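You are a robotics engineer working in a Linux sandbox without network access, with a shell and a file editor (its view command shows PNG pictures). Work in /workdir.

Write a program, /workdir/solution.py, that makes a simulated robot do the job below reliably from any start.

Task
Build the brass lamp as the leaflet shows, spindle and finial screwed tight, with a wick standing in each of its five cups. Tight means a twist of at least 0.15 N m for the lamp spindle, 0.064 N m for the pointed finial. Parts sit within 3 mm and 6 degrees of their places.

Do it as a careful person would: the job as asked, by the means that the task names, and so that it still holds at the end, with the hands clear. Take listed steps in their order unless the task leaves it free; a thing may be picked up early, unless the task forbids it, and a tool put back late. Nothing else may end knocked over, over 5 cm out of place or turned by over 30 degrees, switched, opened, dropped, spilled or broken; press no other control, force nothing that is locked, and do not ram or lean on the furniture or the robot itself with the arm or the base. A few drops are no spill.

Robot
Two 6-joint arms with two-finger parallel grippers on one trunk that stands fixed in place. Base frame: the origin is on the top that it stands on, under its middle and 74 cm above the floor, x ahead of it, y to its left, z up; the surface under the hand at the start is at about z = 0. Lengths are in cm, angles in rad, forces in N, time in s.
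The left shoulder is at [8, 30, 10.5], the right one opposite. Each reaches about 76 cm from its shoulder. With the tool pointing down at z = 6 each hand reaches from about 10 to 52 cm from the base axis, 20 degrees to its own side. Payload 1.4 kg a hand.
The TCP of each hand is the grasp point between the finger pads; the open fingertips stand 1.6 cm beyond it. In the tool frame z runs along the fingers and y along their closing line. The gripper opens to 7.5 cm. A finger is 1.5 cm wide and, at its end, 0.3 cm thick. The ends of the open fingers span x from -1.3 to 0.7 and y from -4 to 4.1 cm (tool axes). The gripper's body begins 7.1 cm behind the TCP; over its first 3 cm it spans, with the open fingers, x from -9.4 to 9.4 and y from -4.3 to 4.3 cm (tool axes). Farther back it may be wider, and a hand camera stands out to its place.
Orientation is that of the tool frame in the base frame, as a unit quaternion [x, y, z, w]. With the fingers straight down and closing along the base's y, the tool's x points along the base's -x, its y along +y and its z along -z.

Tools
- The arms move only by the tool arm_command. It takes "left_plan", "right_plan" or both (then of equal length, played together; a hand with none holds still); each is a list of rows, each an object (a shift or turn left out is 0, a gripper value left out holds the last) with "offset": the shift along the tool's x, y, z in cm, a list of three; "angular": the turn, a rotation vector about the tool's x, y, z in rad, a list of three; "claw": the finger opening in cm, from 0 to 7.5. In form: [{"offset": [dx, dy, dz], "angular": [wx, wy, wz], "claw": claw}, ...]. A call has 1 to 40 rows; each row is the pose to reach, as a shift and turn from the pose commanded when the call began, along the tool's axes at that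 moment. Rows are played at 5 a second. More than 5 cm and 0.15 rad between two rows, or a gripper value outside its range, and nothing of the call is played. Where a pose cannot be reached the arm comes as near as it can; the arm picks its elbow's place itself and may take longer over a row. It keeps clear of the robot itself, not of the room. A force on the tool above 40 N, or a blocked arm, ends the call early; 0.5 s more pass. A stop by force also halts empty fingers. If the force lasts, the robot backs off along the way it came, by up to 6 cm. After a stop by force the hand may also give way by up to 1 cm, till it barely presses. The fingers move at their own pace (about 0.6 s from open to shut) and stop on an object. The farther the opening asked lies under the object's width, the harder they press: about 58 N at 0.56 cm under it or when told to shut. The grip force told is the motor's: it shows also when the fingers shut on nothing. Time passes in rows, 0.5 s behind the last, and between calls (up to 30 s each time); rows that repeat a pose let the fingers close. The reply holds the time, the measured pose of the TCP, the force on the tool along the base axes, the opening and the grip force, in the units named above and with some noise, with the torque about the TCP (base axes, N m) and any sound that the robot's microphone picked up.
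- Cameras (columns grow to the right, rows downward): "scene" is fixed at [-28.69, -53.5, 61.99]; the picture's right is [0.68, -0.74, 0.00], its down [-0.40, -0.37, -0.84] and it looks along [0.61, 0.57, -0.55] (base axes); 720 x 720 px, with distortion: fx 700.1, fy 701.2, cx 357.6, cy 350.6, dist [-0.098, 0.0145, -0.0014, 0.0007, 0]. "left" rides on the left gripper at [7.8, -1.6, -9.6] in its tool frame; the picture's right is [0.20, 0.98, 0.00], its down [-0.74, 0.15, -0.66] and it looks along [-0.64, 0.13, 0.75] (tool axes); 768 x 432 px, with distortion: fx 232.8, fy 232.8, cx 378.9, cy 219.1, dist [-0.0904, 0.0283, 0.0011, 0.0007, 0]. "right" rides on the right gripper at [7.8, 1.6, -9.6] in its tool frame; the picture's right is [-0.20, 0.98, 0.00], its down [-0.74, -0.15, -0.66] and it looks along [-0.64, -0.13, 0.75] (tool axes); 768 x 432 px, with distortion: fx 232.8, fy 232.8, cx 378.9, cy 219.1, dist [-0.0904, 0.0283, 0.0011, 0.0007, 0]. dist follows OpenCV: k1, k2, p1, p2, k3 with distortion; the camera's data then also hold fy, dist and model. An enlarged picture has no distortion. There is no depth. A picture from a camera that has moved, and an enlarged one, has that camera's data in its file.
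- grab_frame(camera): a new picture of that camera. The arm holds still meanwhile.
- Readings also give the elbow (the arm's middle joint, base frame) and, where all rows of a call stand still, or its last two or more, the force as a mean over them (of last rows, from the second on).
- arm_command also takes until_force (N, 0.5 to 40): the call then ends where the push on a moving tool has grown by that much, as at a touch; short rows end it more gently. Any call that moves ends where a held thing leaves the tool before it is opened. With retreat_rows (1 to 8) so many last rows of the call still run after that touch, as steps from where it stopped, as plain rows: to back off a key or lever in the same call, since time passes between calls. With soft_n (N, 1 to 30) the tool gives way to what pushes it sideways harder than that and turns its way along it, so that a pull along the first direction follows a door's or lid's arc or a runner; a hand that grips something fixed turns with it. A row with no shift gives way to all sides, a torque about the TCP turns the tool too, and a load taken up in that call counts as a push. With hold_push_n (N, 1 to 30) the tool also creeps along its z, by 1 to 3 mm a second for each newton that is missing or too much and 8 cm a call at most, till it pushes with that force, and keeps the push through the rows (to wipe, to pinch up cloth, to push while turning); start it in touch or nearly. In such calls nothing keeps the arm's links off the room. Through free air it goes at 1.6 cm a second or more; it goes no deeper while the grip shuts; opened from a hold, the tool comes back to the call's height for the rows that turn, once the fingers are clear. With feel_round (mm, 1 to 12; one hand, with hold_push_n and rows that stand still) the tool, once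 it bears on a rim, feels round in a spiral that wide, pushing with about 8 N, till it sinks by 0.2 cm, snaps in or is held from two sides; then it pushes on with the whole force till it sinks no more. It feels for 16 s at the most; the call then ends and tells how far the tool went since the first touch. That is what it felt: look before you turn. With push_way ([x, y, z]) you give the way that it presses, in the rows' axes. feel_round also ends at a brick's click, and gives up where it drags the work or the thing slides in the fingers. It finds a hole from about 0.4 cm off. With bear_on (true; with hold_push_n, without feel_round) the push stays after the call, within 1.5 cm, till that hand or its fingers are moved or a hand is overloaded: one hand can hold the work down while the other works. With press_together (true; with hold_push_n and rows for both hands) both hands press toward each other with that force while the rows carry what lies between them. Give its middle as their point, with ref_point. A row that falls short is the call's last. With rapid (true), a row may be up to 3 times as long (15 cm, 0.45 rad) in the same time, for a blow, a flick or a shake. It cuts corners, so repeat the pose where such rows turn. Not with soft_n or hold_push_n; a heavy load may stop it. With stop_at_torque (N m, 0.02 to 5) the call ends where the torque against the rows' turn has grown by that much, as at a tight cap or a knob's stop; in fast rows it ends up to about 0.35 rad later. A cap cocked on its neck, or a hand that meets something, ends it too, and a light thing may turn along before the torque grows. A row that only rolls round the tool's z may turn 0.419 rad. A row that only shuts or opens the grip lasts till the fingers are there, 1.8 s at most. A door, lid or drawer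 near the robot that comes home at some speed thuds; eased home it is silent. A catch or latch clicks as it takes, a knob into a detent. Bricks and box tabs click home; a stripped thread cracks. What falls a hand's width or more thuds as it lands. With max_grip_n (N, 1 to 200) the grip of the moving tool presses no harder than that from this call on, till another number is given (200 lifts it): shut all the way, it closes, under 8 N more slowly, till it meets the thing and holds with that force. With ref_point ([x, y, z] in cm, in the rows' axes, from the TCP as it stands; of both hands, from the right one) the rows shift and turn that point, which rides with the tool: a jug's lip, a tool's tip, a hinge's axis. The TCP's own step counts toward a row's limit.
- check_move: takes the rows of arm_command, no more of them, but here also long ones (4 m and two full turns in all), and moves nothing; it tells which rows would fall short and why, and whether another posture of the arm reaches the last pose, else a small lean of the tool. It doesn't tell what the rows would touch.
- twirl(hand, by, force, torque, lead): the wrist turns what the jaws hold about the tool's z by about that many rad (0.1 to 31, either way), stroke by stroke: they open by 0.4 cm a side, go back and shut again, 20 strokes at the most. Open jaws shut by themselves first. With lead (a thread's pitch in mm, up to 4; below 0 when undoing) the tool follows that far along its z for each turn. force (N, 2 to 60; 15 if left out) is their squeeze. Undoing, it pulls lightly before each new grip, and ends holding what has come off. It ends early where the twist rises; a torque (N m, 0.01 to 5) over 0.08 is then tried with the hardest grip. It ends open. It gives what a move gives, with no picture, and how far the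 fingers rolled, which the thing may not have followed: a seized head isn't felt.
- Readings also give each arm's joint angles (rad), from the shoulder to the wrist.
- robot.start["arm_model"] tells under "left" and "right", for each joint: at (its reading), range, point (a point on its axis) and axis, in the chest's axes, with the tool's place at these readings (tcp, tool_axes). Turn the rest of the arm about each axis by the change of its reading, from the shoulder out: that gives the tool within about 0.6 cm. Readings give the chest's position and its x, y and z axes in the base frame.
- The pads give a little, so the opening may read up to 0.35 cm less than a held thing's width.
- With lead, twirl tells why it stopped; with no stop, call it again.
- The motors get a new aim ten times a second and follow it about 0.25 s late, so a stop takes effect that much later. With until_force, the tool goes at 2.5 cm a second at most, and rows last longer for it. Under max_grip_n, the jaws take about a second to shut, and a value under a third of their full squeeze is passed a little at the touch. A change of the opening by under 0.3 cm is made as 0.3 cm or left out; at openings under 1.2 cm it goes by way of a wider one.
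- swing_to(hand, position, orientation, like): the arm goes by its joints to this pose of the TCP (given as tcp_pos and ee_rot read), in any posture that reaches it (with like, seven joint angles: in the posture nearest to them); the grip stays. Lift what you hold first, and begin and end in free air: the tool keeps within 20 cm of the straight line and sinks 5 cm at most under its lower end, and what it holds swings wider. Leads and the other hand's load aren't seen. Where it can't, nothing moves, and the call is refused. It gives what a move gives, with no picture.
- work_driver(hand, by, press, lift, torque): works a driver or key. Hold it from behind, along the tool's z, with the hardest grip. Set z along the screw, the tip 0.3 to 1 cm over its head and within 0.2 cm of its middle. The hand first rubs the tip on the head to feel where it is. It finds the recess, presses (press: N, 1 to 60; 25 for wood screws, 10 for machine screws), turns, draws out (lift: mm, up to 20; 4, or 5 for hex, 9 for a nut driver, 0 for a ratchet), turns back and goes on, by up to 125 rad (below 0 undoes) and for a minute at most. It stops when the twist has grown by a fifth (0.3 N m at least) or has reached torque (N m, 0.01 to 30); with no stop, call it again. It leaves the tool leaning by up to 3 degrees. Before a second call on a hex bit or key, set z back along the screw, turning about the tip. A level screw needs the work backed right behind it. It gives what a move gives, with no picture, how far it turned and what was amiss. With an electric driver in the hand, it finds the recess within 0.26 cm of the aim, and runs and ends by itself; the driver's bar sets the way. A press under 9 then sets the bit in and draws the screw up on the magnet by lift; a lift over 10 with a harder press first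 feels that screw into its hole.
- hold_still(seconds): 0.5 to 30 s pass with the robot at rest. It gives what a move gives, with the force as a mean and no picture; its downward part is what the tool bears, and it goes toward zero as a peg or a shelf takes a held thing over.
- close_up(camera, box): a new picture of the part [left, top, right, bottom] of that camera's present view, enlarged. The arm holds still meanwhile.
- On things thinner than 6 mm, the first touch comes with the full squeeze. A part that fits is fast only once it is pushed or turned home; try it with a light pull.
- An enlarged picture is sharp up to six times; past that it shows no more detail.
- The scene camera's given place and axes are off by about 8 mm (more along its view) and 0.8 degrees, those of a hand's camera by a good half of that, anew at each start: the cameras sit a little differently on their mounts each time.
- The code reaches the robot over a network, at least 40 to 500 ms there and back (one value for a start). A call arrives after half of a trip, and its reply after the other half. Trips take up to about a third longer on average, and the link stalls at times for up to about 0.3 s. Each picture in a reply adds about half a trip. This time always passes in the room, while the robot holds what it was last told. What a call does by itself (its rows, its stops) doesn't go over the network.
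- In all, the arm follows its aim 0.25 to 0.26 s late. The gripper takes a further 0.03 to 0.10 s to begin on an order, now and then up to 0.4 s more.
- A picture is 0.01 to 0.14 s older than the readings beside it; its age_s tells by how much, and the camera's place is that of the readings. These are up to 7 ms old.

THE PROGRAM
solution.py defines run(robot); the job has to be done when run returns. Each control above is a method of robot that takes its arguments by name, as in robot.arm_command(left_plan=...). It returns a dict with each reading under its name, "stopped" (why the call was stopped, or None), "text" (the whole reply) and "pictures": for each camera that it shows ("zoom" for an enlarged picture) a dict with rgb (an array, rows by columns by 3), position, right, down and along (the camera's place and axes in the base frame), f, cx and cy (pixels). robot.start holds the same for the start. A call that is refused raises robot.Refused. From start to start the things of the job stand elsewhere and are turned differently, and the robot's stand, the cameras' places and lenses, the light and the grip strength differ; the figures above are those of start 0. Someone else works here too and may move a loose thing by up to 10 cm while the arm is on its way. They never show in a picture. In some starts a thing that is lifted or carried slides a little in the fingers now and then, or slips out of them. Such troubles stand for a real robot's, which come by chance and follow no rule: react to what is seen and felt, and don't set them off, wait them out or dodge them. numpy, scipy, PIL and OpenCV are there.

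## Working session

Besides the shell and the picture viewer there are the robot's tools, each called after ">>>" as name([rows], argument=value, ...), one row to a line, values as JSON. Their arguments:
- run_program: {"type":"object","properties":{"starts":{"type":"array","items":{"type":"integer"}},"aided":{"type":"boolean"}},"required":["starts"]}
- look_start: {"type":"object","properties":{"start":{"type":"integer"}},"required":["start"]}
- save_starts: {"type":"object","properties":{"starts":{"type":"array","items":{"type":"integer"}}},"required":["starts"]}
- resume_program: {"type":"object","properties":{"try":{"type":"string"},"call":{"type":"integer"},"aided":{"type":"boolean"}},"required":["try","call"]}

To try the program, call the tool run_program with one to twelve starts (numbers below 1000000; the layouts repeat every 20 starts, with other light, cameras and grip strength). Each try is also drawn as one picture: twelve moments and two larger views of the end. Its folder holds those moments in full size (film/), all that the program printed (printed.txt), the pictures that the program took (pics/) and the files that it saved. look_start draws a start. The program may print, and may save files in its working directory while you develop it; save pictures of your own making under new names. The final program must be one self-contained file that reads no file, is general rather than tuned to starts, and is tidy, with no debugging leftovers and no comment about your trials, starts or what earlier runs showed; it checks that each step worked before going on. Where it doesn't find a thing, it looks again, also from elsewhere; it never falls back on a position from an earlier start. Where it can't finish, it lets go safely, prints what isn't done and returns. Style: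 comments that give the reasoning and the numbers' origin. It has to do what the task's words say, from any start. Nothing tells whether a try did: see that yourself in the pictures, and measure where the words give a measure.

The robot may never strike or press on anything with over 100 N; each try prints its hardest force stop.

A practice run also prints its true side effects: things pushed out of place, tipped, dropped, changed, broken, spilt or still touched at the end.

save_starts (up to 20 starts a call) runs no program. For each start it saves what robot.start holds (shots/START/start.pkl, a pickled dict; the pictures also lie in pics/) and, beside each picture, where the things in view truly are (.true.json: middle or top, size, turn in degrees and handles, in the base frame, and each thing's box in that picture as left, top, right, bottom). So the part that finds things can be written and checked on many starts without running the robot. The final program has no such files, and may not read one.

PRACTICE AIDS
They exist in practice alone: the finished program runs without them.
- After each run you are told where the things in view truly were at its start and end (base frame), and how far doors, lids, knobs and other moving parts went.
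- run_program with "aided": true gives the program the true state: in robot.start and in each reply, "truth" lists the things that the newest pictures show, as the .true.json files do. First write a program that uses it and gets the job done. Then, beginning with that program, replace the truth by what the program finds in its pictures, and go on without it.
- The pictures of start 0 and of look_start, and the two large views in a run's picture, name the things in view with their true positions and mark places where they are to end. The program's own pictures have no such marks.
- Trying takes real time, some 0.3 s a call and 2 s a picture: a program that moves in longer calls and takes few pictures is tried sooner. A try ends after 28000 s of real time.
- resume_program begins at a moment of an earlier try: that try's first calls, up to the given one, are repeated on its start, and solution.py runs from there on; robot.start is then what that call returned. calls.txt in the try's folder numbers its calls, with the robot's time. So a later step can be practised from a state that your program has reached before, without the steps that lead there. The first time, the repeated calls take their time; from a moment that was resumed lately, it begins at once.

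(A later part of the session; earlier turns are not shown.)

```bash
cd /workdir; sed -n 200,330p src/70_job.py; cat dev/logger.py dev/mk.sh dev/replay.py
```

```text
        gripped = abs(arm.gap - kind.width) < 0.5
        if gripped:
            self.move(arm, *arc(*headings, advance))
        twist = arm.torque[2]
        self.note("stroke", grip, arm.pose[:3, 3] - arm.goal[:3, 3], arm.force, twist, arm.gap)
        self.jaws(arm, kind.width + 1.1)
        if not gripped:
            raise Trouble("the %s is not between the fingers" % kind.name)
        return twist

    def screw(self, part):
        """Screws a part that stands on its stud down, and tightens it."""
        arm, kind, thread = self.worker, part.shape, THREADS[part.shape]
        heights = thread.run, thread.run / 2, 0.0
        gap = max(self.locate(part, heights)[1][2], 0.0)
        seat = apply(self.foot, part.place)
        tilt = max(np.radians([38, 42, 46, 50, 54]), key=lambda tilt: -np.diff(self.sweep(arm, kind, seat, tilt))[0] - abs(tilt - 0.8))
        high, low = self.sweep(arm, kind, seat, tilt)
        middle = (high + low) / 2
        self.note("sweep", np.degrees([tilt, high, low]))
        self.watch(arm, [grip_pose(kind, seat, heading, tilt) for heading in (high, low, middle)])
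        self.jaws(arm, kind.width + 1.6, 200)
        self.travel(arm, grip_pose(kind, seat + (gap + 1.0) * UP - 3.5 * flat(middle), middle, tilt))
        for back in (1.0, 0.0):
            found = self.inspect([arm, self.other(arm)], part, gap)
            if found is None:
                raise Trouble("the %s is not seen on its thread" % kind.name)
            self.correct(arm, grip_pose(kind, found[0] - back * flat(middle), middle, tilt))
        seat = found[0] - gap * UP
        advance, free = thread.pitch * (high - low) / (2 * np.pi), []
        for _ in range(14):
            for _ in range(int(np.clip(gap / advance, 2, 6))):
                free.append(self.stroke(arm, kind, seat + gap * UP, tilt, (high, low), RUNNING_GRIP, advance))
                gap = max(gap - advance, 0.0)
            found = self.inspect([self.other(arm)], part, gap)
            self.note("gap", gap, found)
            gap = gap if found is None else max(found[1][2], 0.0)
            if gap < 0.1:
                break
        rest = np.median(free[:10])  # what the joints' friction reads as
        for _ in range(12):
            if self.stroke(arm, kind, seat, tilt, (high, low), thread.grips[0], 0.05) - rest > 0.0095 * thread.grips[0] / 2:
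                break
        for grip in thread.grips[1:]:
            twists = [self.stroke(arm, kind, seat, tilt, (middle + 0.25, middle - 0.25), grip, 0.1) - rest for _ in range(2)]
            if min(twists) > 1.25 * thread.twist + 0.02:
                break
        else:
            raise Trouble("the %s does not get tight" % kind.name)
        self.note("tight", kind.name, rest, twists)
        self.retreat(arm)

    def free_hands(self, part):
        """After a trouble: empties the hands safely and takes them clear. Gives where a part was lost, if one was."""
        for arm in (self.left, self.right):
            if arm.held:
                place = apply(arm.pose, arm.held.place)
                off = place - apply(self.foot, self.entry(part))
                entered = norm(off[:2]) < 0.5 and off[2] < -0.45
                if not entered and not self.lost(arm):
                    self.retreat(arm)
                    return self.set_down(arm, arm.base + 28 * flat(0.0))
                if arm.held.shape is part.shape and norm(off[:2]) < 1.5:
                    self.built.append(part)  # it may well be in its place; the next look tells
                self.let_go(arm)
                self.retreat(arm)
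                return place
            if self.space(arm).least([arm.goal]) < 2.0:
                self.jaws(arm, min(arm.gap + 1.0, 7.5))
                self.retreat(arm)
        return None

    def recover(self, trouble, part):
        """Gets back to empty hands and a known room."""
        hint = None
        if isinstance(trouble, Gone):
            hint = apply(self.foot, part.place) if trouble.thing is part else trouble.thing.place
        lost_at = self.free_hands(part)
        if isinstance(trouble, Gone):
            (self.built if trouble.thing is part else self.loose).remove(trouble.thing)
        if isinstance(trouble, LampGone):
            self.find_lamp()
        self.search(hint if lost_at is None else lost_at)

    def mount(self, part):
        """Gets a part into its place on the lamp and makes sure of it, through whatever troubles come."""
        trouble = None
        for _ in range(8):
            try:
                if trouble:
                    self.recover(trouble, part)
                if part not in self.built:
                    self.put_on(part)
                if part.shape in THREADS:
                    self.screw(part)
                # Tightening may have turned the dish; it looks the same every 72 degrees.
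                return self.locate(part, turned_by=np.radians([0, -24, 24]) if part.shape in THREADS else (0.0,))
            except Trouble as new:
                self.note("TROUBLE", new)
                trouble = new
        raise trouble

    def build(self):
        self.survey()
        self.search()
        self.note("SURVEYED", len(self.loose))
        for kind in STACK + [SPINDLE, FINIAL]:
            self.mount(Thing(kind, frame(self.seat() * UP)))
        floor = next(t for t in self.built if t.shape is OIL_DISH).place[2] + CUP_FLOOR
        # The farthest cup comes first, so that no hand has to reach over a wick.
        for cup in sorted(CUPS, key=lambda cup: -norm(apply(self.foot, [*cup, 0]) - self.right.base)):
            self.mount(Thing(WICK, frame([*cup, floor])))
        for arm in (self.right, self.left):
            self.park(arm)
        self.note("DONE")


def run(robot):
    job = Job(robot)
    try:
        job.build()
    except Trouble as trouble:
        print("Not done:", trouble)
import pickle as _pk, time as _time, traceback as _tb
np.set_printoptions(precision=2,suppress=True,linewidth=250)
LOG=[]; NOTES=[]; _T0=_time.time()
_call=Body.call
def _now():
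    for l in LOG[::-1]:
        if 'time' in l[2]: return l[2]['time']
    return 0
def _logged(self,name,**k):
    r=_call(self,name,**k)
    LOG.append((name,k,{a:b for a,b in r.items() if a!='pictures'},{c:{a:b for a,b in p.items() if a!='rgb'} for c,p in r.get('pictures',{}).items()}))
    if r['stopped']: _note(self,'STOP',name,r['stopped'][:90])
    for line in r['text'].split('\n'):
        if 'heard' in line: _note(self,'HEARD',line)
    return r
Body.call=_logged
def _note(self,*w):
    s='%d %.0fs '%(len(LOG),_now())+' '.join('%.2f'%x if isinstance(x,(float,np.floating)) else str(x) for x in w); NOTES.append(s)
    with open('notes.txt','a') as f: f.write(s+'\n')
    if w[0].isupper() and w[0]!='SURVEYED': print(s[:150])
Body.note=_note
def _drawn(self,sights,poses):
    ims={}
    for (v,s),C in zip(sights,poses):
        im=ims.setdefault(id(v),v.rgb[:,:,::-1].astype(np.uint8).copy())
        p,n=outline(s,C,v,120)
        if len(p):
            for u in v.pixels(flatten(apply(C,p))): cv2.circle(im,tuple((u*16).astype(int).tolist()),12,(0,255,0),-1,cv2.LINE_AA,4)
    cv2.imwrite('fit_%04d.jpg'%len(LOG),np.hstack([i[::-1,::-1] for i in ims.values()]))
Body.drawn=_drawn
def _shown(self,views,things):
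    ims=[]
    for v in views:
        im=v.rgb[:,:,::-1].astype(np.uint8).copy()
        for t in things:
            C=inverse(v.pose)@t.pose; p,n=outline(t.shape,C,v,80)
            if len(p):
                for u in v.pixels(flatten(apply(C,p))): cv2.circle(im,tuple((u*16).astype(int).tolist()),12,(0,255,0),-1,cv2.LINE_AA,4)
        ims.append(im[::-1,::-1])
    ims=ims[:len(ims)//2*2]
    cv2.imwrite('round_%04d.jpg'%len(LOG),np.vstack([np.hstack(ims[::2]),np.hstack(ims[1::2])]))
Body.shown=_shown
_run=run
def run(robot):
    try: _run(robot)
    except Exception: print(_tb.format_exc()[-700:])
    finally:
        print('calls',len(LOG),'sim %.0f real %.0f cpu %.0f'%(_now(),_time.time()-_T0,_time.process_time()))
        _pk.dump(LOG,open('log.pkl','wb'))
        _pk.dump({k:(v if k!='pictures' else {c:{a:b for a,b in p.items() if a!='rgb'} for c,p in v.items()}) for k,v in robot.start.items()},open('start.pkl','wb'))
#!/bin/bash
cd /workdir; cat src/*.py "$@" dev/logger.py > solution.py; python3 -c "import ast;ast.parse(open('solution.py').read())"
# replays a run through its own solution.py and pickles each close-up fit as a case
import sys,os,pickle,cv2,numpy as np
sys.path.insert(0,'/workdir/dev'); import load
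run=sys.argv[1]; d=f'/workdir/runs/{run}'
log=pickle.load(open(d+'/log.pkl','rb')); files=[f['file'] for f in load.frames(run)]
class R:
    class Refused(Exception): pass
    def __init__(s):
        s.start=pickle.load(open(d+'/start.pkl','rb')); s.i=0; s.k=0
        for c,p in s.start['pictures'].items(): p['rgb']=cv2.imread(f'{d}/pics/000_{c}.png')[:,:,::-1]
    def __getattr__(s,name):
        def f(**k):
            n,_,r,p=log[s.i]; assert n==name,(s.i,n,name); s.i+=1; r=dict(r); r['pictures']={}
            for c,q in p.items(): r['pictures'][c]=dict(q,rgb=cv2.imread(files[s.k])[:,:,::-1]); s.file=files[s.k]; s.k+=1
            return r
        return f
os.makedirs('/tmp/rp',exist_ok=True); os.chdir('/tmp/rp')
G={}; exec(open(d+'/solution.py').read(),G); rob=R(); cases=[]; last=[None]
F=G['Fit'].__init__; fits=[]
def init(self,sights,poses,prior,spread,reaches=(12,8,5,3,3),x=None,blinds=None,count=160):
    F(self,sights,poses,prior,spread,reaches,x,blinds,count); fits.append((self,sights,poses,blinds))
G['Fit'].__init__=init
N=G['Body'].note
def sh(s): return getattr(s,'name',None) or ([x.astype(np.float32) for x in s.solids],s.tint)
def note(self,*w):
    if w[0] in('place','hold','lamp'):
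        fit,sights,poses,blinds=[f for f in fits if f[0].x is w[2]][0]; P=poses(fit.x)
        for k,(v,s) in enumerate(sights):
            if fit.points[k]>20: cases.append(dict(run=run,call=rob.i,tag=w[0],shape=sh(s),file=v.file,pic=v.pic,pose=P[k],cam=v.pose,support=fit.support[k],own=k<len(sights)/2 or len(sights)==1,
                blinds=[(sh(b),T) for b,T in v.blinds[:2]+(blinds(fit.x,k) if blinds else [])]))
    fits.clear()
G['Body'].note=note; G['Body'].drawn=lambda *a:0
V=G['Body'].view
def view(self,arm,p):
    v=V(self,arm,p); v.file=rob.file; v.pic={a:b for a,b in p.items() if a!='rgb'}; return v
G['Body'].view=view
G['run'](rob); print(run,len(cases),rob.i,len(log)); pickle.dump(cases,open(f'/tmp/cases_{run}.pkl','wb'))
```

```bash
cd /workdir; cat src/50_survey.py
```

```text
# --------------------------------------------------------------------------- the table seen from above
CELL = 0.4
TABLE = np.stack(np.meshgrid(np.arange(4, 64, CELL), np.arange(-62, 62, CELL), indexing="ij"), -1)


def redness(logs):
    """0 to 1. The tray scores 0.3 (where it shines) to 0.7 on the RED weights, wood and greys about 0."""
    return np.clip((logs @ np.array(RED) - 0.12) / 0.16, 0, 1)


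def brassiness(logs):
    """0 to 1. Green exceeds blue by 0.8 or more in brass and 0.4 in wood, but wood is redder. A
    highlight is as white as cotton, and brighter."""
    r, g, b = np.moveaxis(logs, -1, 0)
    return np.clip(np.maximum((np.maximum(g - b - 0.25, 2.0 * g - r - b) - 0.25) / 0.2, (g - 5.45) / 0.1), 0, 1)


def paleness(logs):
    """0 to 1: cotton and paper have nearly as much blue as red, the tray and the wood 0.6 or less."""
    r, _, b = np.moveaxis(logs, -1, 0)
    return np.clip((b - r + 0.5) / 0.2, 0, 1) * np.clip((b - 3.9) / 0.3, 0, 1)


def from_above(views, z, measure, quantile=0.5):
    """What the views agree that the plane at height z looks like; NaN where none shows it."""
    points = np.c_[TABLE.reshape(-1, 2), np.full(TABLE[..., 0].size, z)]
    layers = np.full((len(views), len(points)), np.nan)
    for layer, view in zip(layers, views):
        seen = apply(inverse(view.pose), points)
        near = np.flatnonzero(np.linalg.norm(seen, axis=1) < 3.0 * (view.pose[2, 3] - z))  # no grazing looks
        near = near[view.shows(seen[near], view.blinds[:2], 0.3)]
        uv = view.pixels(flatten(seen[near])).round().astype(int)
        layer[near] = measure(np.log(view.smooth[uv[:, 1], uv[:, 0]] + 12))
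    count = np.isfinite(layers).sum(0)
    layers.sort(0)
    return layers[(np.maximum(count - 1, 0) * quantile).round().astype(int), np.arange(len(points))].reshape(TABLE.shape[:2])


def best_match(chart, pattern, yaws):
    """The pose at which pattern(x, y), +1 where the chart should be 1 and -1 where 0, agrees best
    with it, and the share of the pattern that does."""
    x, y = np.meshgrid(*[np.arange(-60, 61) * CELL] * 2, indexing="ij")
    best, pose = -np.inf, None
    for yaw in yaws:
        kernel = pattern(x * np.cos(yaw) + y * np.sin(yaw), y * np.cos(yaw) - x * np.sin(yaw)).astype(float)
        score = cv2.filter2D(np.nan_to_num(2 * chart - 1), -1, kernel / np.abs(kernel).sum(), borderType=cv2.BORDER_CONSTANT)
        if score.max() > best:
            best, pose = score.max(), frame([*TABLE.reshape(-1, 2)[score.argmax()], 0], rot(yaw * UP))
    return pose, best


def off_tray(tray, xy):
    """How far beyond a tray's edge points lie; below 0 on it."""
    return (np.abs((xy - tray.place[:2]) @ tray.pose[:2, :2]) - TRAY_HALF).max(-1)


def tray_pattern(x, y):
    beyond = np.maximum(np.abs(x) - TRAY_HALF[0], np.abs(y) - TRAY_HALF[1])
    return np.where(beyond < 0, 1, -1) * (np.abs(beyond) < 3)


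def leaflet_pattern(x, y):
    """The 42 cm wide lower edge of the leaflet: wood before it, paper behind."""
    return np.sign(x) * (np.abs(x) < 1.5) * (np.abs(y) < 21)


def foot_pattern(x, y):
    r = np.hypot(x, y)
    return np.where(r < FOOT.radius, 1, -1) * (r < 1.4 * FOOT.radius)


def trays_only(view):
    """The view with nothing in it but filled red patches, so that no edge but a tray's can be found."""
    red = cv2.morphologyEx((redness(np.log(view.smooth + 12)) > 0.5).astype(np.uint8), cv2.MORPH_OPEN, np.ones((3, 3)))
    plain = copy.copy(view)
    plain.smooth = np.full_like(view.smooth, 100)
    for patch in cv2.findContours(red, cv2.RETR_EXTERNAL, cv2.CHAIN_APPROX_SIMPLE)[0]:
        if cv2.contourArea(patch) > 1500:
            cv2.fillConvexPoly(plain.smooth, cv2.convexHull(patch), (200, 50, 50))
    return plain


def blobs(chart):
    """Middles and radii of the round patches of a chart."""
    inside = cv2.morphologyEx((np.nan_to_num(chart) > 0.5).astype(np.uint8), cv2.MORPH_CLOSE, np.ones((2, 2)))
    depth = cv2.distanceTransform(inside, cv2.DIST_L2, 5) * CELL
    found = []
    while len(found) < 30 and depth.max() > 0.5:
        place, radius = TABLE.reshape(-1, 2)[depth.argmax()], float(depth.max())
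        away = np.linalg.norm(TABLE - place, axis=2)
        found.append((TABLE[(away < radius) & (depth > 0.7 * radius)].mean(0), radius))
        depth[away < 1.25 * radius + 0.6] = 0
    return found


# --------------------------------------------------------------------------- finding the things and the arms' errors
# The first looks are taken blind, so they only draw the hand back toward its own shoulder and keep it
# well over the trays: cm ahead of the arm's base, outward and up, then heading (outward) and tilt.
FIRST_LOOKS = [(27, 0, 15, 0.0, 0.2), (28, 5, 17, -1.2, 0.3), (17, 3, 17, -0.8, 0.42), (14, 0, 14, 0.0, 0.25), (19, 2, 15, 0.6, 0.22), (18, 0, 21, -0.2, 0.55)]


def ways_up(kind, fallen):
    """The turns from which to start fitting a part."""
    ways = []
    for angle in kind.leans() if fallen else [0.0]:
        yaws = np.arange(0, 360, 24) if 0.1 < angle < 3.0 else np.arange(0, 72, 9) if kind is OIL_DISH else (0,)
        ways += [rot(np.radians(yaw) * UP) @ rot([0, angle, 0]) for yaw in yaws]
    return ways


class Survey(Bench):
    def floor_at(self, xy):
        return np.array([*xy, TRAY_FLOOR if any(off_tray(tray, xy) < 0 for tray in self.trays) else 0.0])

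    def refresh(self, views):
        """Gives the views the poses and blinds that follow from what is known now."""
        things = self.loose + (self.lamp() if self.foot is not None else [])
        for view in views:
            view.tool = view.arm.true_pose(view.q)
            view.pose = view.tool @ view.arm.mount()
            view.blinds = view.blinds[:2] + [(t.shape, inverse(view.pose) @ t.pose) for t in things]

    def calibrate(self, views, groups, reaches, own_fingers=True):
        """Fits the arms' errors and the places of things together, such that all outlines agree with
        all views. The things of a group move as one. The known sizes and the level table fix the
        scale and the horizon; the fingers' outlines tell the camera's mount from the wrist's errors."""
        arms = [arm for arm in (self.left, self.right) if any(view.arm is arm for view in views)]
        size = len(Arm.SPREAD)
        self.refresh(views)
        sags = [view.arm.sag(view.q) for view in views]
        pairs = [(v, g, t) for v, view in enumerate(views) for g, group in enumerate(groups) for t in group
                 if norm(t.place - view.pose[:3, 3]) < 0.25 * view.f[0] * min(t.shape.bound, 1.2) ** 0.5
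                 and len(outline(t.shape, inverse(view.pose) @ t.pose, view, 40)[0])]
        gripping = [view for view in views if own_fingers and view.gap > 2.4]
        sights = [(views[v], t.shape) for v, _, t in pairs] + [(bare(view), Shape(fingers(view.gap)[:3] + fingers(view.gap)[5:8], DARK)) for view in gripping]

        def moves(x):
            return [shifted(turned(np.eye(4), m[2] * UP, group[0].place), [m[0], m[1], 0])
                    for m, group in zip(x[size * len(arms):].reshape(-1, 3), groups)]

        def poses(x):
            errors = {arm: x[k * size:(k + 1) * size] for k, arm in enumerate(arms)}
            mounts = {arm: arm.mount(errors[arm]) for arm in arms}
            cameras = [inverse(view.arm.true_pose(view.q, errors[view.arm], sag) @ mounts[view.arm]) for view, sag in zip(views, sags)]
            moved = moves(x)
            return [cameras[v] @ moved[g] @ t.pose for v, g, t in pairs] + [inverse(mounts[view.arm]) for view in gripping]
        rest = np.zeros(3 * len(groups))
        fit = Fit(sights, poses, np.r_[np.zeros(size * len(arms)), rest], np.r_[np.tile(Arm.SPREAD, len(arms)), np.tile([3.0, 3.0, 0.2], len(groups))],
                  reaches, x=np.r_[np.ravel([arm.errors for arm in arms]), rest], count=100)
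        for k, arm in enumerate(arms):
            arm.errors = fit.x[k * size:(k + 1) * size]
        for group, move in zip(groups, moves(fit.x)):
            for thing in group:
                thing.pose = move @ thing.pose
        self.refresh(views)
        return fit

    def find_tray(self, views):
        pose, agreement = best_match(from_above(views, TRAY_RIM, redness), tray_pattern, np.radians(np.arange(-90, 90, 4)))
        if agreement < 0.25:
            raise Trouble("no tray is seen under the %s hand" % views[0].arm.side)
        tray = Thing(TRAY, pose)
        self.calibrate([trays_only(view) for view in views], [[tray]], (50, 35, 25, 15, 10, 6), own_fingers=False)
        self.refresh(views)
        self.trays.append(tray)

    def find_foot(self, views):
        chart = from_above(views, 0.6, brassiness)
        for tray in self.trays:
            chart[off_tray(tray, TABLE) < 0] = 0
        chart[np.abs(TABLE[..., 1]) > 45] = 0  # both arms must reach it
        self.foot, agreement = best_match(chart, foot_pattern, [0.0])
        if agreement < 0.4:
            raise Trouble("the lamp's foot is not seen")

    def find_leaflet(self, views):
        chart = from_above(views, 0.0, paleness)
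        chart[TABLE[..., 0] < min(tray.place[0] for tray in self.trays)] = 0
        self.leaflet, agreement = best_match(chart, leaflet_pattern, np.radians(np.arange(-24, 25, 1.5)))
        if agreement < 0.4:
            raise Trouble("the leaflet is not seen")

    def fit_part(self, views, kind, place, starts, give=0.0):
        """The best pose for a part that rests near a place, turned about as one of starts says, and the
        share of its outlines that the views bear out. give: 1 if it may lean on something."""
        middle = place + kind.centre
        views = [v for v in views if v.shows(apply(inverse(v.pose), [middle]), v.blinds[:2])[0]]
        views = [v.trusting() for v in sorted(views, key=lambda v: norm(v.pose[:3, 3] - middle) / v.f[0])[:5]]
        cameras, best = [inverse(v.pose) for v in views], (0.0, None)
        scale = max([v.f[0] / norm(v.pose[:3, 3] - middle) for v in views] + [0]) / 10
        for axes in starts if views else []:
            def pose(x):
                return kind.resting(place + x[:3], rot(x[3:]) @ axes)

            def poses(x):
                T = pose(x)
                return [C @ T for C in cameras]
            fit = Fit([(v, kind) for v in views], poses, np.zeros(6), np.array([1, 1, 0.15 * give, 0.1 * give, 0.1 * give, 0.25]) + 1e-4,
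                      [max(int(reach * scale), 3) for reach in (8, 6, 4, 3, 2, 2)], count=60)
            if fit.share > best[0] + 0.02:
                best = fit.share, pose(fit.x)
            if best[0] > 0.85:
                break
        return best

    def find_parts(self, views, kinds, fallen=False):
        """Things of the given kinds, each at the patch that fits it best: upright on the trays or,
        if they may have fallen, anywhere and any way up."""
        free = np.min([off_tray(tray, TABLE) for tray in self.trays], 0) < (np.inf if fallen else 0)
        free &= (TABLE - self.leaflet[:2, 3]) @ self.leaflet[:2, 0] < -0.5
        for thing in self.loose + self.lamp()[:1]:
            free &= np.linalg.norm(TABLE - thing.middle[:2], axis=2) > 0.9 * min(thing.shape.radius, FOOT.radius)
        spots = [(xy, radius, tint) for measure, z, tint in ((brassiness, 1.0, BRASS), (paleness, 0.9 if fallen else 1.3, COTTON))
                 for xy, radius in blobs(from_above(views, z, measure, 0.35) * free)]
        tried = {(kind, k): self.fit_part(views, kind, self.floor_at(xy), ways_up(kind, fallen), float(fallen))
                 for kind in set(kinds) for k, (xy, radius, tint) in enumerate(spots)
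                 if np.allclose(kind.tint, tint) and -1.0 < min(kind.radius, 4.8) - radius < (2.2 if fallen else 1.7)}
        scores = np.array([[tried.get((kind, k), (0.0,))[0] for k in range(len(spots))] for kind in kinds]).reshape(len(kinds), -1)
        self.note("spots", [(xy.round(1).tolist(), round(r, 1)) for xy, r, _ in spots], scores if fallen else "")
        return [Thing(kinds[i], tried[kinds[i], k][1]) for i, k in zip(*linear_sum_assignment(-scores)) if scores[i, k] > 0.45]

    def adjust(self, views, reaches):
        lamp = self.lamp()
        fit = self.calibrate(views, [lamp] + [[t] for t in self.trays + self.loose], reaches)
        self.foot = lamp[0].pose
        self.refresh(views)
        return fit

    def first_looks(self, arm, looks=FIRST_LOOKS):
        views = []
        for ahead, out, z, heading, tilt in looks:
            q = arm.joints_for(frame(arm.base + [ahead, out * arm.sign, z], tool_axes(heading * arm.sign, tilt)))
            if self.follow(arm, [arm.meant, q]):
                views.append(self.look(arm))
        return views

    def varied_looks(self, arm, targets, earlier):
        """For each target a whole and an enlarged picture, from the pose that is most unlike all earlier ones."""
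        views = []
        for points in targets:
            def wish(T):
                others = [v.tool for v in earlier + views] or [arm.home]
                return min(norm(T[:3, 3] - U[:3, 3]) / 15 + norm(T[:3, :3] - U[:3, :3]) for U in others)
            try:
                self.go_to_first(arm, self.viewpoints(arm, points, (8, 26), (10, 26), wish, tilts=(0.1, 0.85)))
            except Stopped:
                raise
            except Trouble:
                continue
            views += [self.look(arm), self.look(arm, points, 2.0)]
        return views

    def survey(self):
        arms = self.left, self.right
        first = [self.first_looks(arm) for arm in arms]
        views = first[0] + first[1]
        for own in first:
            self.find_tray(own)
        self.find_foot(views)
        self.find_leaflet(views)
        self.adjust(views, (14, 10, 6, 4, 3))
        self.find_leaflet(views)
        self.loose = self.find_parts(views, ALL_PARTS)
        self.adjust(views, (4, 3))
        for arm, tray, own in zip(arms, self.trays, first):
            self.jaws(arm, 3.5)
            lamp = box_points(self.foot[:3, 3], 4.5, 0, 5)
            quarters = [box_points(apply(tray.pose, [x, y, 0]), 4.0, 0.4, 2.5) for x in (-5, 5) for y in (-7, 7)]
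            views += self.varied_looks(arm, quarters + [lamp] * 4, own)
            self.park(arm)
        self.adjust(views, (12, 8, 5, 4))
        self.loose = []
        self.refresh(views)
        self.loose = self.find_parts(views, ALL_PARTS)
        self.adjust(views, (5, 4, 3))

    def missing(self):
        kinds = list(ALL_PARTS)
        for thing in self.loose + self.built + [arm.held for arm in (self.left, self.right) if arm.held]:
            kinds.remove(thing.shape)
        return kinds

    def arms_for(self, point):
        """Both arms, the one whose base is nearer first."""
        return sorted((self.left, self.right), key=lambda arm: norm(arm.base[:2] - point[:2]))

    def look_round(self, centre):
        """Looks at the table round a point from three sides, forgets what is gone and notes what has come."""
        views = []
        for arm in self.arms_for(centre):
            if len(views) < 4:
                self.jaws(arm, 3.5, 200)
                views += self.varied_looks(arm, [box_points(self.floor_at(centre[:2]), 5.5, 0, 2)] * 3, [])
        self.refresh(views)
        for thing in list(self.loose):
            if norm(thing.place[:2] - centre[:2]) < 14 and sum(v.shows(apply(inverse(v.pose), [thing.middle]), v.blinds[:2])[0] for v in views) >= 3:
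                xy = apply(thing.pose, thing.shape.centre)[:2]
                support, pose = self.fit_part(views, thing.shape, self.floor_at(xy), [thing.pose[:3, :3]], float(lean(thing.pose) > 1))
                self.note("round", thing.shape.name, support)
                if support < 0.45:
                    self.loose.remove(thing)
                elif norm(pose[:2, 3] - thing.place[:2]) > 0.3:
                    thing.pose = pose
        self.refresh(views)
        if views and self.missing():
            found = self.find_parts(views, self.missing(), True)
            for t in found:
                self.note("FOUND", t.shape.name, t.middle, lean(t.pose))
            self.loose += found
            self.refresh(views)
            self.shown(views, found)

    def search(self, hint=None):
        """Looks for all that is missing, beginning at hint, or else with the trays."""
        spots = [apply(tray.pose, [x, y, 0])[:2] for x in (-6, 6) for y in (-8, 8) for tray in self.trays]
        if hint is not None:
            rings = [hint[:2] + r * flat(a)[:2] for r, count in ((0, 1), (10, 5), (22, 9)) for a in np.arange(count) * 2 * np.pi / count]
            spots = [xy for xy in rings if xy[0] > 8 and (xy - self.leaflet[:2, 3]) @ self.leaflet[:2, 0] < 0] + spots
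        for xy in spots:
            if not self.missing():
                break
            self.note("search", xy, [k.name for k in self.missing()])
            self.look_round(xy)


def bare(view):
    plain = copy.copy(view)
    plain.blinds = []
    return plain
```

```bash
cd /workdir; cat src/10_vision.py src/15_parts.py
```

```text
# --------------------------------------------------------------------------- small geometry
UP = np.array([0.0, 0.0, 1.0])


def rot(vector):
    return cv2.Rodrigues(np.asarray(vector, float))[0]


def rotvec(matrix):
    return Rotation.from_matrix(matrix).as_rotvec()


def norm(v):
    return float(np.linalg.norm(v))


def frame(p=(0, 0, 0), R=None):
    T = np.eye(4)
    T[:3, 3] = p
    if R is not None:
        T[:3, :3] = R
    return T


def inverse(T):
    return frame(-T[:3, :3].T @ T[:3, 3], T[:3, :3].T)


def apply(T, points):
    return np.asarray(points, float) @ T[:3, :3].T + T[:3, 3]


def nudge(x):
    """The frame of a small shift x[:3] and turn x[3:]."""
    return frame(x[:3], rot(x[3:6]))


def shifted(T, shift):
    return frame(T[:3, 3] + shift, T[:3, :3])


def turned(T, vector, about):
    """T turned by a rotation vector of the base frame about a point."""
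    R = rot(vector)
    return frame(about + R @ (T[:3, 3] - about), R @ T[:3, :3])


def lean(T):
    """Degrees between a frame's z and the vertical."""
    return float(np.degrees(np.arccos(np.clip(T[2, 2], -1, 1))))


# --------------------------------------------------------------------------- shapes and pictures
class Shape:
    """A union of convex solids, with the weights of log(R, G, B) that make it stand out from its
    surroundings (None for a mirror-like thing, whose edges may have either sign)."""

    def __init__(self, solids, tint):
        self.solids = [np.asarray(s, float) for s in solids]
        self.tint = None if tint is None else np.array(tint, np.float32)
        self.points = np.vstack(self.solids)
        self.radius = float(np.hypot(self.points[:, 0], self.points[:, 1]).max())
        self.height = float(self.points[:, 2].max())
        self.middle = (self.points.min(0) + self.points.max(0)) / 2
        self.bound = float(np.linalg.norm(self.points - self.middle, axis=1).max())
        self.faces = None

    def hides(self, eye, points, grow=0.07):
        """Which of the points (own frame) lie behind or in the shape, grown a little, as seen from eye."""
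        ways = points - eye
        nearest = np.clip(ways @ (self.middle - eye) / (ways ** 2).sum(1), 0, 1)
        near = np.linalg.norm(eye + nearest[:, None] * ways - self.middle, axis=1) < self.bound + grow
        hidden = np.zeros(len(points), bool)
        if near.any():
            if self.faces is None:
                self.faces = [np.unique(ConvexHull(s).equations.round(4), axis=0) for s in self.solids]
            for faces in self.faces:
                rate = ways[near] @ faces[:, :3].T + 1e-12
                crossing = (grow - faces[:, 3] - faces[:, :3] @ eye) / rate
                enters, leaves = np.where(rate < 0, crossing, 0).max(1), np.where(rate > 0, crossing, 1).min(1)
                hidden[near] |= np.maximum(enters, 0) < np.minimum(leaves, 1)
        return hidden


def lathe(profile, sides=48, at=(0.0, 0.0)):
    """The convex solids of a turned part from its (radius, height) profile, bottom to top."""
    a = np.arange(sides) * 2 * np.pi / sides
    rings = [np.c_[at[0] + r * np.cos(a), at[1] + r * np.sin(a), np.full(sides, z)] for r, z in profile]
    solids, first = [], 0
    for i in range(1, len(profile)):
        if i + 1 < len(profile):
            u, v = np.subtract(profile[i], profile[i - 1]), np.subtract(profile[i + 1], profile[i])
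            if u[0] * v[1] - u[1] * v[0] >= 0:  # still convex here
                continue
        if profile[i][1] > profile[first][1]:
            solids.append(np.vstack(rings[first:i + 1]))
        first = i
    return solids


class View:
    """A picture with its lens and the pose of its camera."""

    def __init__(self, picture, pose):
        self.rgb = np.ascontiguousarray(picture["rgb"][:, :, :3]).astype(np.float32)
        self.smooth = cv2.GaussianBlur(self.rgb, (0, 0), 0.7)
        self.size = np.array(self.rgb.shape[1::-1])
        self.f = np.array([picture["f"], picture.get("fy", picture["f"])], float)
        self.c = np.array([picture["cx"], picture["cy"]], float) - 0.5  # a pixel's middle lies at its index + 0.5
        self.dist = np.array(picture.get("dist", np.zeros(5)), float)
        self.pose = pose
        self.blinds = []  # (shape, its pose in the camera's frame) of what may hide other things
        self.plain = 0.0  # the weight of edges that lack a thing's tint

    def trusting(self):
        """The view for things whose places are known well enough to trust any edge there: at a grazing
        angle brass mirrors without any tint."""
        view = copy.copy(self)
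        view.plain = 0.3
        return view

    def contrast(self, drop, tint):
        """The strength of an edge across which log(R, G, B) drops by so much, from inside to outside."""
        size = np.linalg.norm(drop, axis=-1)
        return 0.7 * size if tint is None else np.maximum(drop @ tint, 0) + self.plain * size

    def pixels(self, xy):
        k1, k2, p1, p2, k3 = self.dist
        x, y = xy[..., 0], xy[..., 1]
        r2 = x * x + y * y
        k = 1 + r2 * (k1 + r2 * (k2 + r2 * k3))
        return np.stack([x * k + 2 * p1 * x * y + p2 * (r2 + 2 * x * x),
                         y * k + p1 * (r2 + 2 * y * y) + 2 * p2 * x * y], -1) * self.f + self.c

    def rays(self, uv):
        K = np.array([[self.f[0], 0, self.c[0]], [0, self.f[1], self.c[1]], [0, 0, 1]])
        xy = cv2.undistortPointsIter(np.asarray(uv, float).reshape(-1, 1, 2), K, self.dist, None, None, (3, 30, 1e-9))
        return np.c_[xy[:, 0], np.ones(len(xy))] @ self.pose[:3, :3].T

    def project(self, points):
        return self.pixels(flatten(apply(inverse(self.pose), points)))

    def holds(self, uv, margin=2):
        return ((uv > margin) & (uv < self.size - 1 - margin)).all(-1)

    def shows(self, seen, blinds, grow=0.07):
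        """Which points, given in the camera's frame, are in the picture and not hidden."""
        xy = flatten(seen)
        keep = (seen[:, 2] > 1) & (np.abs(xy) < 2.2).all(1) & self.holds(self.pixels(xy), 3)
        for blind, pose in blinds:
            if keep.any():
                back = inverse(pose)
                keep[keep] = ~blind.hides(back[:3, 3], apply(back, seen[keep]), grow)
        return keep


def flatten(points):
    return points[..., :2] / np.maximum(points[..., 2:], 0.5)


def hull(xy):
    """Indices of a convex hull's corners, and its sides' outward normals and offsets."""
    index = cv2.convexHull((xy * 1000).astype(np.float32), returnPoints=False)[:, 0]
    side = np.roll(xy[index], -1, 0) - xy[index]
    normal = np.c_[side[:, 1], -side[:, 0]] / np.maximum(np.linalg.norm(side, axis=1), 1e-12)[:, None]
    return index, normal, (normal * xy[index]).sum(1)


def outline(shape, in_camera, view, count=160, blinds=()):
    """Evenly spread points of a shape's outline (its own frame) that the view shows, with their
    outward normals in the picture."""
    flats = [flatten(apply(in_camera, s)) for s in shape.solids]
    hulls = [hull(xy) for xy in flats]
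    whole = np.vstack(flats)
    step = max(np.ptp(np.clip(whole, -2, 2), axis=0).sum() * 2 / count, 1.5 / view.f[0])
    points, normals = [], []
    for i, (index, normal, _) in enumerate(hulls):
        ends = shape.solids[i][np.r_[index, index[0]]]
        depth = np.maximum(apply(in_camera, ends)[:, 2], 0.5)
        run = np.r_[0, np.cumsum(np.linalg.norm(np.diff(flats[i][np.r_[index, index[0]]], axis=0), axis=1))]
        s = np.arange(step / 2, run[-1], step)
        k = np.searchsorted(run, s) - 1
        w = (s - run[k]) / (run[k + 1] - run[k])
        w = w * depth[k] / (w * depth[k] + (1 - w) * depth[k + 1])
        p, n = ends[k] + w[:, None] * (ends[k + 1] - ends[k]), normal[k]
        outside = flatten(apply(in_camera, p)) + n * 1.5 / view.f[0]
        keep = np.ones(len(p), bool)
        for j, (_, a, b) in enumerate(hulls):
            if j != i:
                keep &= (outside @ a.T - b).max(1) > 0
        points.append(p[keep])
        normals.append(n[keep])
    points, normals = np.vstack(points), np.vstack(normals)
    others = [(blind, pose) for blind, pose in view.blinds + list(blinds)
              if blind is not shape or norm(pose[:3, 3] - in_camera[:3, 3]) > 2.5]
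    # No edge is to be found before a thing of the same colour either, so those rays are drawn out.
    alike = [(blind, pose) for blind, pose in others if shape.tint is not None and np.array_equal(blind.tint, shape.tint)]
    seen = apply(in_camera, points)
    keep = view.shows(seen, [pair for pair in others if not any(pair is same for same in alike)])
    keep[keep] = view.shows(3 * seen[keep], alike)
    return points[keep], normals[keep]


def edge_strength(view, tint, xy, normals, reach):
    """Across each outline point, one pixel apart out to reach: colours and strength of edge."""
    steps = np.arange(-reach - 3, reach + 4) / view.f[0]
    along = np.c_[-normals[:, 1], normals[:, 0]] / view.f[0]
    colours = 0
    for side in (-1, 0, 1):
        uv = view.pixels((xy + side * along)[:, None] + normals[:, None] * steps[:, None]).astype(np.float32)
        colours = colours + cv2.remap(view.smooth, uv[..., 0], uv[..., 1], cv2.INTER_LINEAR, borderMode=cv2.BORDER_REPLICATE) / 3
    logs = np.log(colours + 12)  # the 12 keeps the grain of dark places down
    drop = (logs[:, 1:-5] + logs[:, 2:-4] - logs[:, 4:-2] - logs[:, 5:-1]) / 2
    return colours, view.contrast(drop, tint)


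def find_edges(view, tint, xy, normals, reach):
    """How far out along each normal (pixels) the edge lies, and how clear it is (0 to 1)."""
    colours, strength = edge_strength(view, tint, xy, normals, reach)
    offsets = np.arange(-reach, reach + 1)
    rows = np.arange(len(xy))[:, None]
    peak = np.argmax(np.sqrt(strength) * (1 - 0.5 * (offsets / reach) ** 2), 1)
    # The edge lies where the colour is half way from inside to outside; logs would bias it.
    near = colours[rows, peak[:, None] + np.arange(7)]
    change = near[:, 6] - near[:, 0]
    rise = np.maximum((np.diff(near, axis=1) * change[:, None]).sum(2), 0) ** 2 + 1e-9
    offset = offsets[peak] + (rise * (np.arange(6) - 2.5)).sum(1) / rise.sum(1)
    return offset, np.clip((strength[rows[:, 0], peak] - 0.04) / 0.12, 0, 1)


def best_shift(view, shape, in_camera, reach, blinds=()):
    """The turn of the line of sight, up to reach (rad), that lays the outline best on the
    picture's edges. Gives the moved pose and the mean strength of those edges."""
    points, normals = outline(shape, in_camera, view, 120, blinds)
    if len(points) < 8:
        return in_camera, 0.0
    xy = flatten(apply(in_camera, points))
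    step = max(reach / 16, 1 / view.f[0])
    grid = np.arange(-reach, reach + step / 2, step)
    shifts = np.stack(np.meshgrid(grid, grid), -1).reshape(-1, 2)
    logs = np.log(cv2.GaussianBlur(view.rgb, (0, 0), 0.6 * step * view.f[0]) + 12)
    moved = xy + shifts[:, None]
    inner, outer = (view.pixels(moved + side * step * normals).astype(np.float32) for side in (-1, 1))
    drop = (cv2.remap(logs, inner[..., 0], inner[..., 1], cv2.INTER_LINEAR, borderMode=cv2.BORDER_REPLICATE)
            - cv2.remap(logs, outer[..., 0], outer[..., 1], cv2.INTER_LINEAR, borderMode=cv2.BORDER_REPLICATE))
    score = np.tanh(view.contrast(drop, shape.tint) / 0.25).mean(1)
    best = int(np.argmax(score - 0.05 * (shifts ** 2).sum(1) / reach ** 2))
    middle = apply(in_camera, points).mean(0)
    return shifted(in_camera, np.r_[shifts[best], 0] * middle[2]), float(score[best])


class Fit:
    """Moves parameters x until the outlines of shapes lie on the edges in pictures.

    sights: (view, shape) pairs; poses(x): each shape's pose in its camera's frame; spread: how far
    each parameter is expected to lie from prior; reaches: the search width of each round, in pixels.
    Afterwards support tells for each sight which share of its outline has a clear edge close by."""

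    def __init__(self, sights, poses, prior, spread, reaches=(12, 8, 5, 3, 3), x=None, blinds=None, count=160):
        prior, spread = np.array(prior, float), np.array(spread, float)
        x = prior.copy() if x is None else np.array(x, float)
        for reach in reaches:
            now = np.array(poses(x))
            moved = np.array([poses(x + step) for step in np.eye(len(x)) * 1e-5])
            rates = (moved - now)[:, :, :3] / 1e-5
            rows, misses, weights, owners = [], [], [], []
            for k, (view, shape) in enumerate(sights):
                points, normals = outline(shape, now[k], view, count, blinds(x, k) if blinds else ())
                if not len(points):
                    continue
                seen = apply(now[k], points)
                xy = flatten(seen)
                miss, weight = find_edges(view, shape.tint, xy, normals, reach)
                slope = np.c_[normals, -(normals * xy).sum(1)] * view.f[0] / seen[:, 2:]
                rows.append(np.einsum("ni,pij,nj->np", slope, rates[:, k], np.c_[points, np.ones(len(points))], optimize=True))
                misses.append(miss)
                weights.append(weight)
                owners.append(np.full(len(miss), k))
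            if not rows:
                rows, misses, weights, owners = [np.zeros((0, len(x)))], [np.zeros(0)], [np.zeros(0)], [np.zeros(0, int)]
            J, miss, weight, owner = np.vstack(rows), np.hstack(misses), np.hstack(weights), np.hstack(owners)
            step = np.zeros(len(x))
            for width in (1.0, 0.6, 0.4, 0.3):
                scale = max(width * reach, 1.0)
                # Neighbouring points err together, so each counts as if it were good to 2 pixels only.
                w = weight / (1 + ((miss - J @ step) / scale) ** 2) ** 2 / max(2.0, scale) ** 2
                H = (J.T * w) @ J + np.diag(spread ** -2.0)
                step = np.linalg.solve(H, (J.T * w) @ miss + (prior - x) / spread ** 2)
            x = x + step
        left = miss - J @ step
        good = weight * (np.abs(left) < 2.0)
        self.x = x
        self.points = np.bincount(owner, minlength=len(sights))
        self.support = np.bincount(owner, good, len(sights)) / np.maximum(self.points, 1)
        self.share = float(good.sum() / max(len(good), 40))  # of all outlines; a few points prove nothing


def best_fit(fits, enough=0.85):
    """The best supported of several fits. A later one has to be clearly better than an earlier one."""
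    best = None
    for fit in fits:
        if best is None or fit.share > best.share + 0.03:
            best = fit
        if best.share > enough:
            break
    return best


# In an enlarged picture a millimetre is about 10 pixels. The narrow search is the safer where
# things are as expected, the wide one finds them from 4 mm off.
NARROW, WIDE = (20, 14, 10, 7, 5, 4), (40, 28, 18, 12, 8, 5, 4)
# --------------------------------------------------------------------------- the parts
# Profiles are (radius, height) in cm, measured from enlarged pictures of the parts.
BRASS = (0, 1, -1)  # brass takes the blue out of whatever it mirrors, even of the red tray
COTTON = (-0.7, 0.3, 0.7)  # less red than tray, wood or brass, even in the hand's shadow
RED = (0.6, -1.2, 0.6)
DARK = (-0.5, -0.5, -0.5)


class Kind(Shape):
    """A part of the lamp. It is gripped where it is width across, with the fingertips tip over its
    underside and squeeze N; the next part comes to rest rise over its underside."""

    def __init__(self, name, solids, width, tip, rise=None, squeeze=30.0, tint=BRASS):
        super().__init__(solids, tint)
        self.name, self.width, self.tip, self.squeeze = name, width, tip, squeeze
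        self.rise = self.height if rise is None else rise
        radii, z = np.hypot(self.points[:, 0], self.points[:, 1]), self.points[:, 2]
        widest = z[radii > self.radius - 0.07]
        self.waist = float(np.clip(0.25 * widest.min() + 0.75 * widest.max(), 0.4, self.height - 0.4))  # gripped when fallen over
        self.centre = UP * np.average(z, weights=radii ** 1.5)  # of mass, roughly
        self.same_both_ways = np.allclose(np.sort(z), np.sort(self.height - z))

    def resting(self, place, axes):
        """The pose, turned by axes, with its centre over a place and its lowest point at that height."""
        return frame(np.r_[(place - axes @ self.centre)[:2], place[2] - (self.points @ axes[2]).min()], axes)

    def leans(self):
        """The angles from upright at which it can lie still: its centre is lower there than within 9 degrees."""
        angles = np.radians(np.arange(-9, 190, 3))
        heights = [apply(self.resting(np.zeros(3), rot([0, a, 0])), self.centre)[2] for a in angles]
        return [angles[k] for k in range(3, len(angles) - 3) if heights[k] == min(heights[k - 3:k + 4])
                and (angles[k] < 1.6 or not self.same_both_ways)]


CUPS = 5.24 * np.c_[np.cos(np.arange(5) * 0.4 * np.pi), np.sin(np.arange(5) * 0.4 * np.pi)]
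CUP_FLOOR, CUP_RIM = 0.65, 1.4
DRIP_DISH = Kind("drip dish", lathe([(1.05, 0), (3.5, 0.3), (4.97, 0.6), (4.98, 0.85)]) + lathe([(1.05, 0), (1.05, 1.6)]), 2.1, 0.7)
BELL = Kind("bell piece", lathe([(2.2, 0), (2.2, 0.4), (1.81, 1.26), (1.05, 1.87), (1.1, 1.87), (1.1, 2.2)]), 2.2, 1.68)
VASE = Kind("vase piece", lathe([(1.05, 0), (1.6, 0.62), (1.63, 1.36), (0.72, 2.71), (1.09, 2.88), (1.09, 3.2)]), 3.25, 0.45)
BALL = Kind("fluted ball", lathe([(0.9, 0), (1.42, 0.4), (1.57, 0.8), (1.57, 1.2), (1.42, 1.6), (0.9, 2.0)]), 3.15, 0.35)
RING = Kind("wide ring", lathe([(1.0, 0), (2.49, 0.23), (2.49, 0.97), (1.0, 1.2)]), 5.0, 0.25)
LOTUS = Kind("lotus piece", lathe([(1.2, 0), (1.2, 0.3), (0.9, 0.58), (1.9, 1.48), (2.05, 2.2)]), 4.1, 1.25)
OIL_DISH = Kind("five-cup oil dish", lathe([(2.3, 0), (4.22, 0.79), (4.23, 1.0)]) + lathe([(1.05, 0), (1.05, 1.4)])
                + [s for cup in CUPS for s in lathe([(0.9, 0.4), (1.2, 0.82), (1.31, CUP_RIM)], 24, cup)], 2.1, 0.62)
SPINDLE = Kind("lamp spindle", lathe([(1.09, 0), (1.24, 0.29), (1.24, 1.74), (0.89, 3.4)]) + lathe([(0.27, 3.0), (0.27, 4.2), (0.2, 4.3)]), 2.5, 0.35, 3.4)
FINIAL = Kind("pointed finial", lathe([(0.9, 0), (1.24, 0.6), (1.24, 1.6), (0.1, 4.0)]), 2.5, 0.4)
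# A wick is soft, and soft things dent from 7 N on.
WICK = Kind("ghee wick", lathe([(0.8, 0), (0.8, 1.15), (0.73, 1.3), (0.26, 1.76), (0.11, 3.0)], 24), 1.6, 0.6, squeeze=4.0, tint=COTTON)
STACK = [DRIP_DISH, BELL, VASE, BALL, RING, LOTUS, OIL_DISH]  # the leaflet's steps 2 to 8
ALL_PARTS = STACK + [SPINDLE, FINIAL] + [WICK] * 5

FOOT = Shape(lathe([(5.6, 0), (5.6, 0.42), (5.1, 0.55), (5.0, 0.93), (3.86, 1.9), (1.9, 2.75), (1.1, 3.2)]), BRASS)
ROD_TOP = 18.4


@functools.cache
def rod(low):
    """The part of the rod that is bare. It mirrors the room, so it has no colour of its own."""
    return Shape(lathe([(0.4, min(low, ROD_TOP - 0.2)), (0.4, ROD_TOP - 0.1), (0.3, ROD_TOP)], 24), None)


TRAY_HALF, TRAY_FLOOR, TRAY_RIM = np.array([11.0, 13.5]), 0.4, 1.2


def tray_shape(corner=1.6):
    a = (np.arange(4)[:, None] + np.linspace(0, 1, 7)).ravel() * np.pi / 2
    middles = np.repeat([(1, 1), (-1, 1), (-1, -1), (1, -1)], 7, 0) * (TRAY_HALF - corner)
    return Shape([np.vstack([np.c_[middles + (corner - inset) * np.c_[np.cos(a), np.sin(a)], np.full(len(a), z)]
                             for inset, z in ((0.35, 0), (0, 0.9), (0.08, 1.1), (0.25, TRAY_RIM))])], RED)


TRAY = tray_shape()

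# A finger's sections in tool axes: z, x of its two edges, y of its two faces beyond half the opening.
FINGER = np.array([(1.6, -0.35, 0.2, 0.03, 0.19), (1.49, -0.41, 0.7, 0.0, 0.28), (-1.18, -2.85, 0.7, 0.07, 0.77),
                   (-3.0, -4.6, 0.7, 0.21, 1.52), (-5.0, -7.65, 0.7, 0.29, 2.38), (-7.1, -9.4, 0.7, 0.3, 3.4)])
FINGERTIP = np.array([(0.7, 0.0, 1.5), (0.2, 0.0, 1.6), (-0.4, 0.0, 1.55)])  # its corners
PAD = np.array([0.05, 0.0, 0.95])  # the point that is laid on a part's axis


def fingers(gap, grow=0.0):
    """The convex solids of both fingers."""
    sections = [np.array([[x0, inner, z], [x1, inner, z], [x1, outer, z], [x0, min(outer, inner + 0.5), z]])
                for z, x0, x1, inner, outer in FINGER]
    solids = [np.vstack(pair) + [0, gap / 2, 0] for pair in zip(sections, sections[1:])]
    solids = [s + grow * np.sign(s - s.mean(0)) for s in solids]
    return solids + [s * [1, -1, 1] for s in solids]


def gripper(gap, grow=0.0):
    """The fingers, and a box round the body behind them."""
    body = [[x, y, z] for x in (-9.4, 0.7) for y in (-gap / 2 - 3.6, gap / 2 + 3.6) for z in (-6.4, -10.0)]
    return Shape(fingers(gap, grow) + [body], DARK)


class Thing:
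    """Something in the room; pose is that of the middle of its underside."""

    def __init__(self, shape, pose):
        self.shape, self.pose = shape, pose

    @property
    def place(self):
        return self.pose[:3, 3]

    @property
    def points(self):
        return apply(self.pose, self.shape.points)

    @property
    def middle(self):
        return apply(self.pose, self.shape.middle)

    @property
    def upright(self):
        return lean(self.pose) < 12
```

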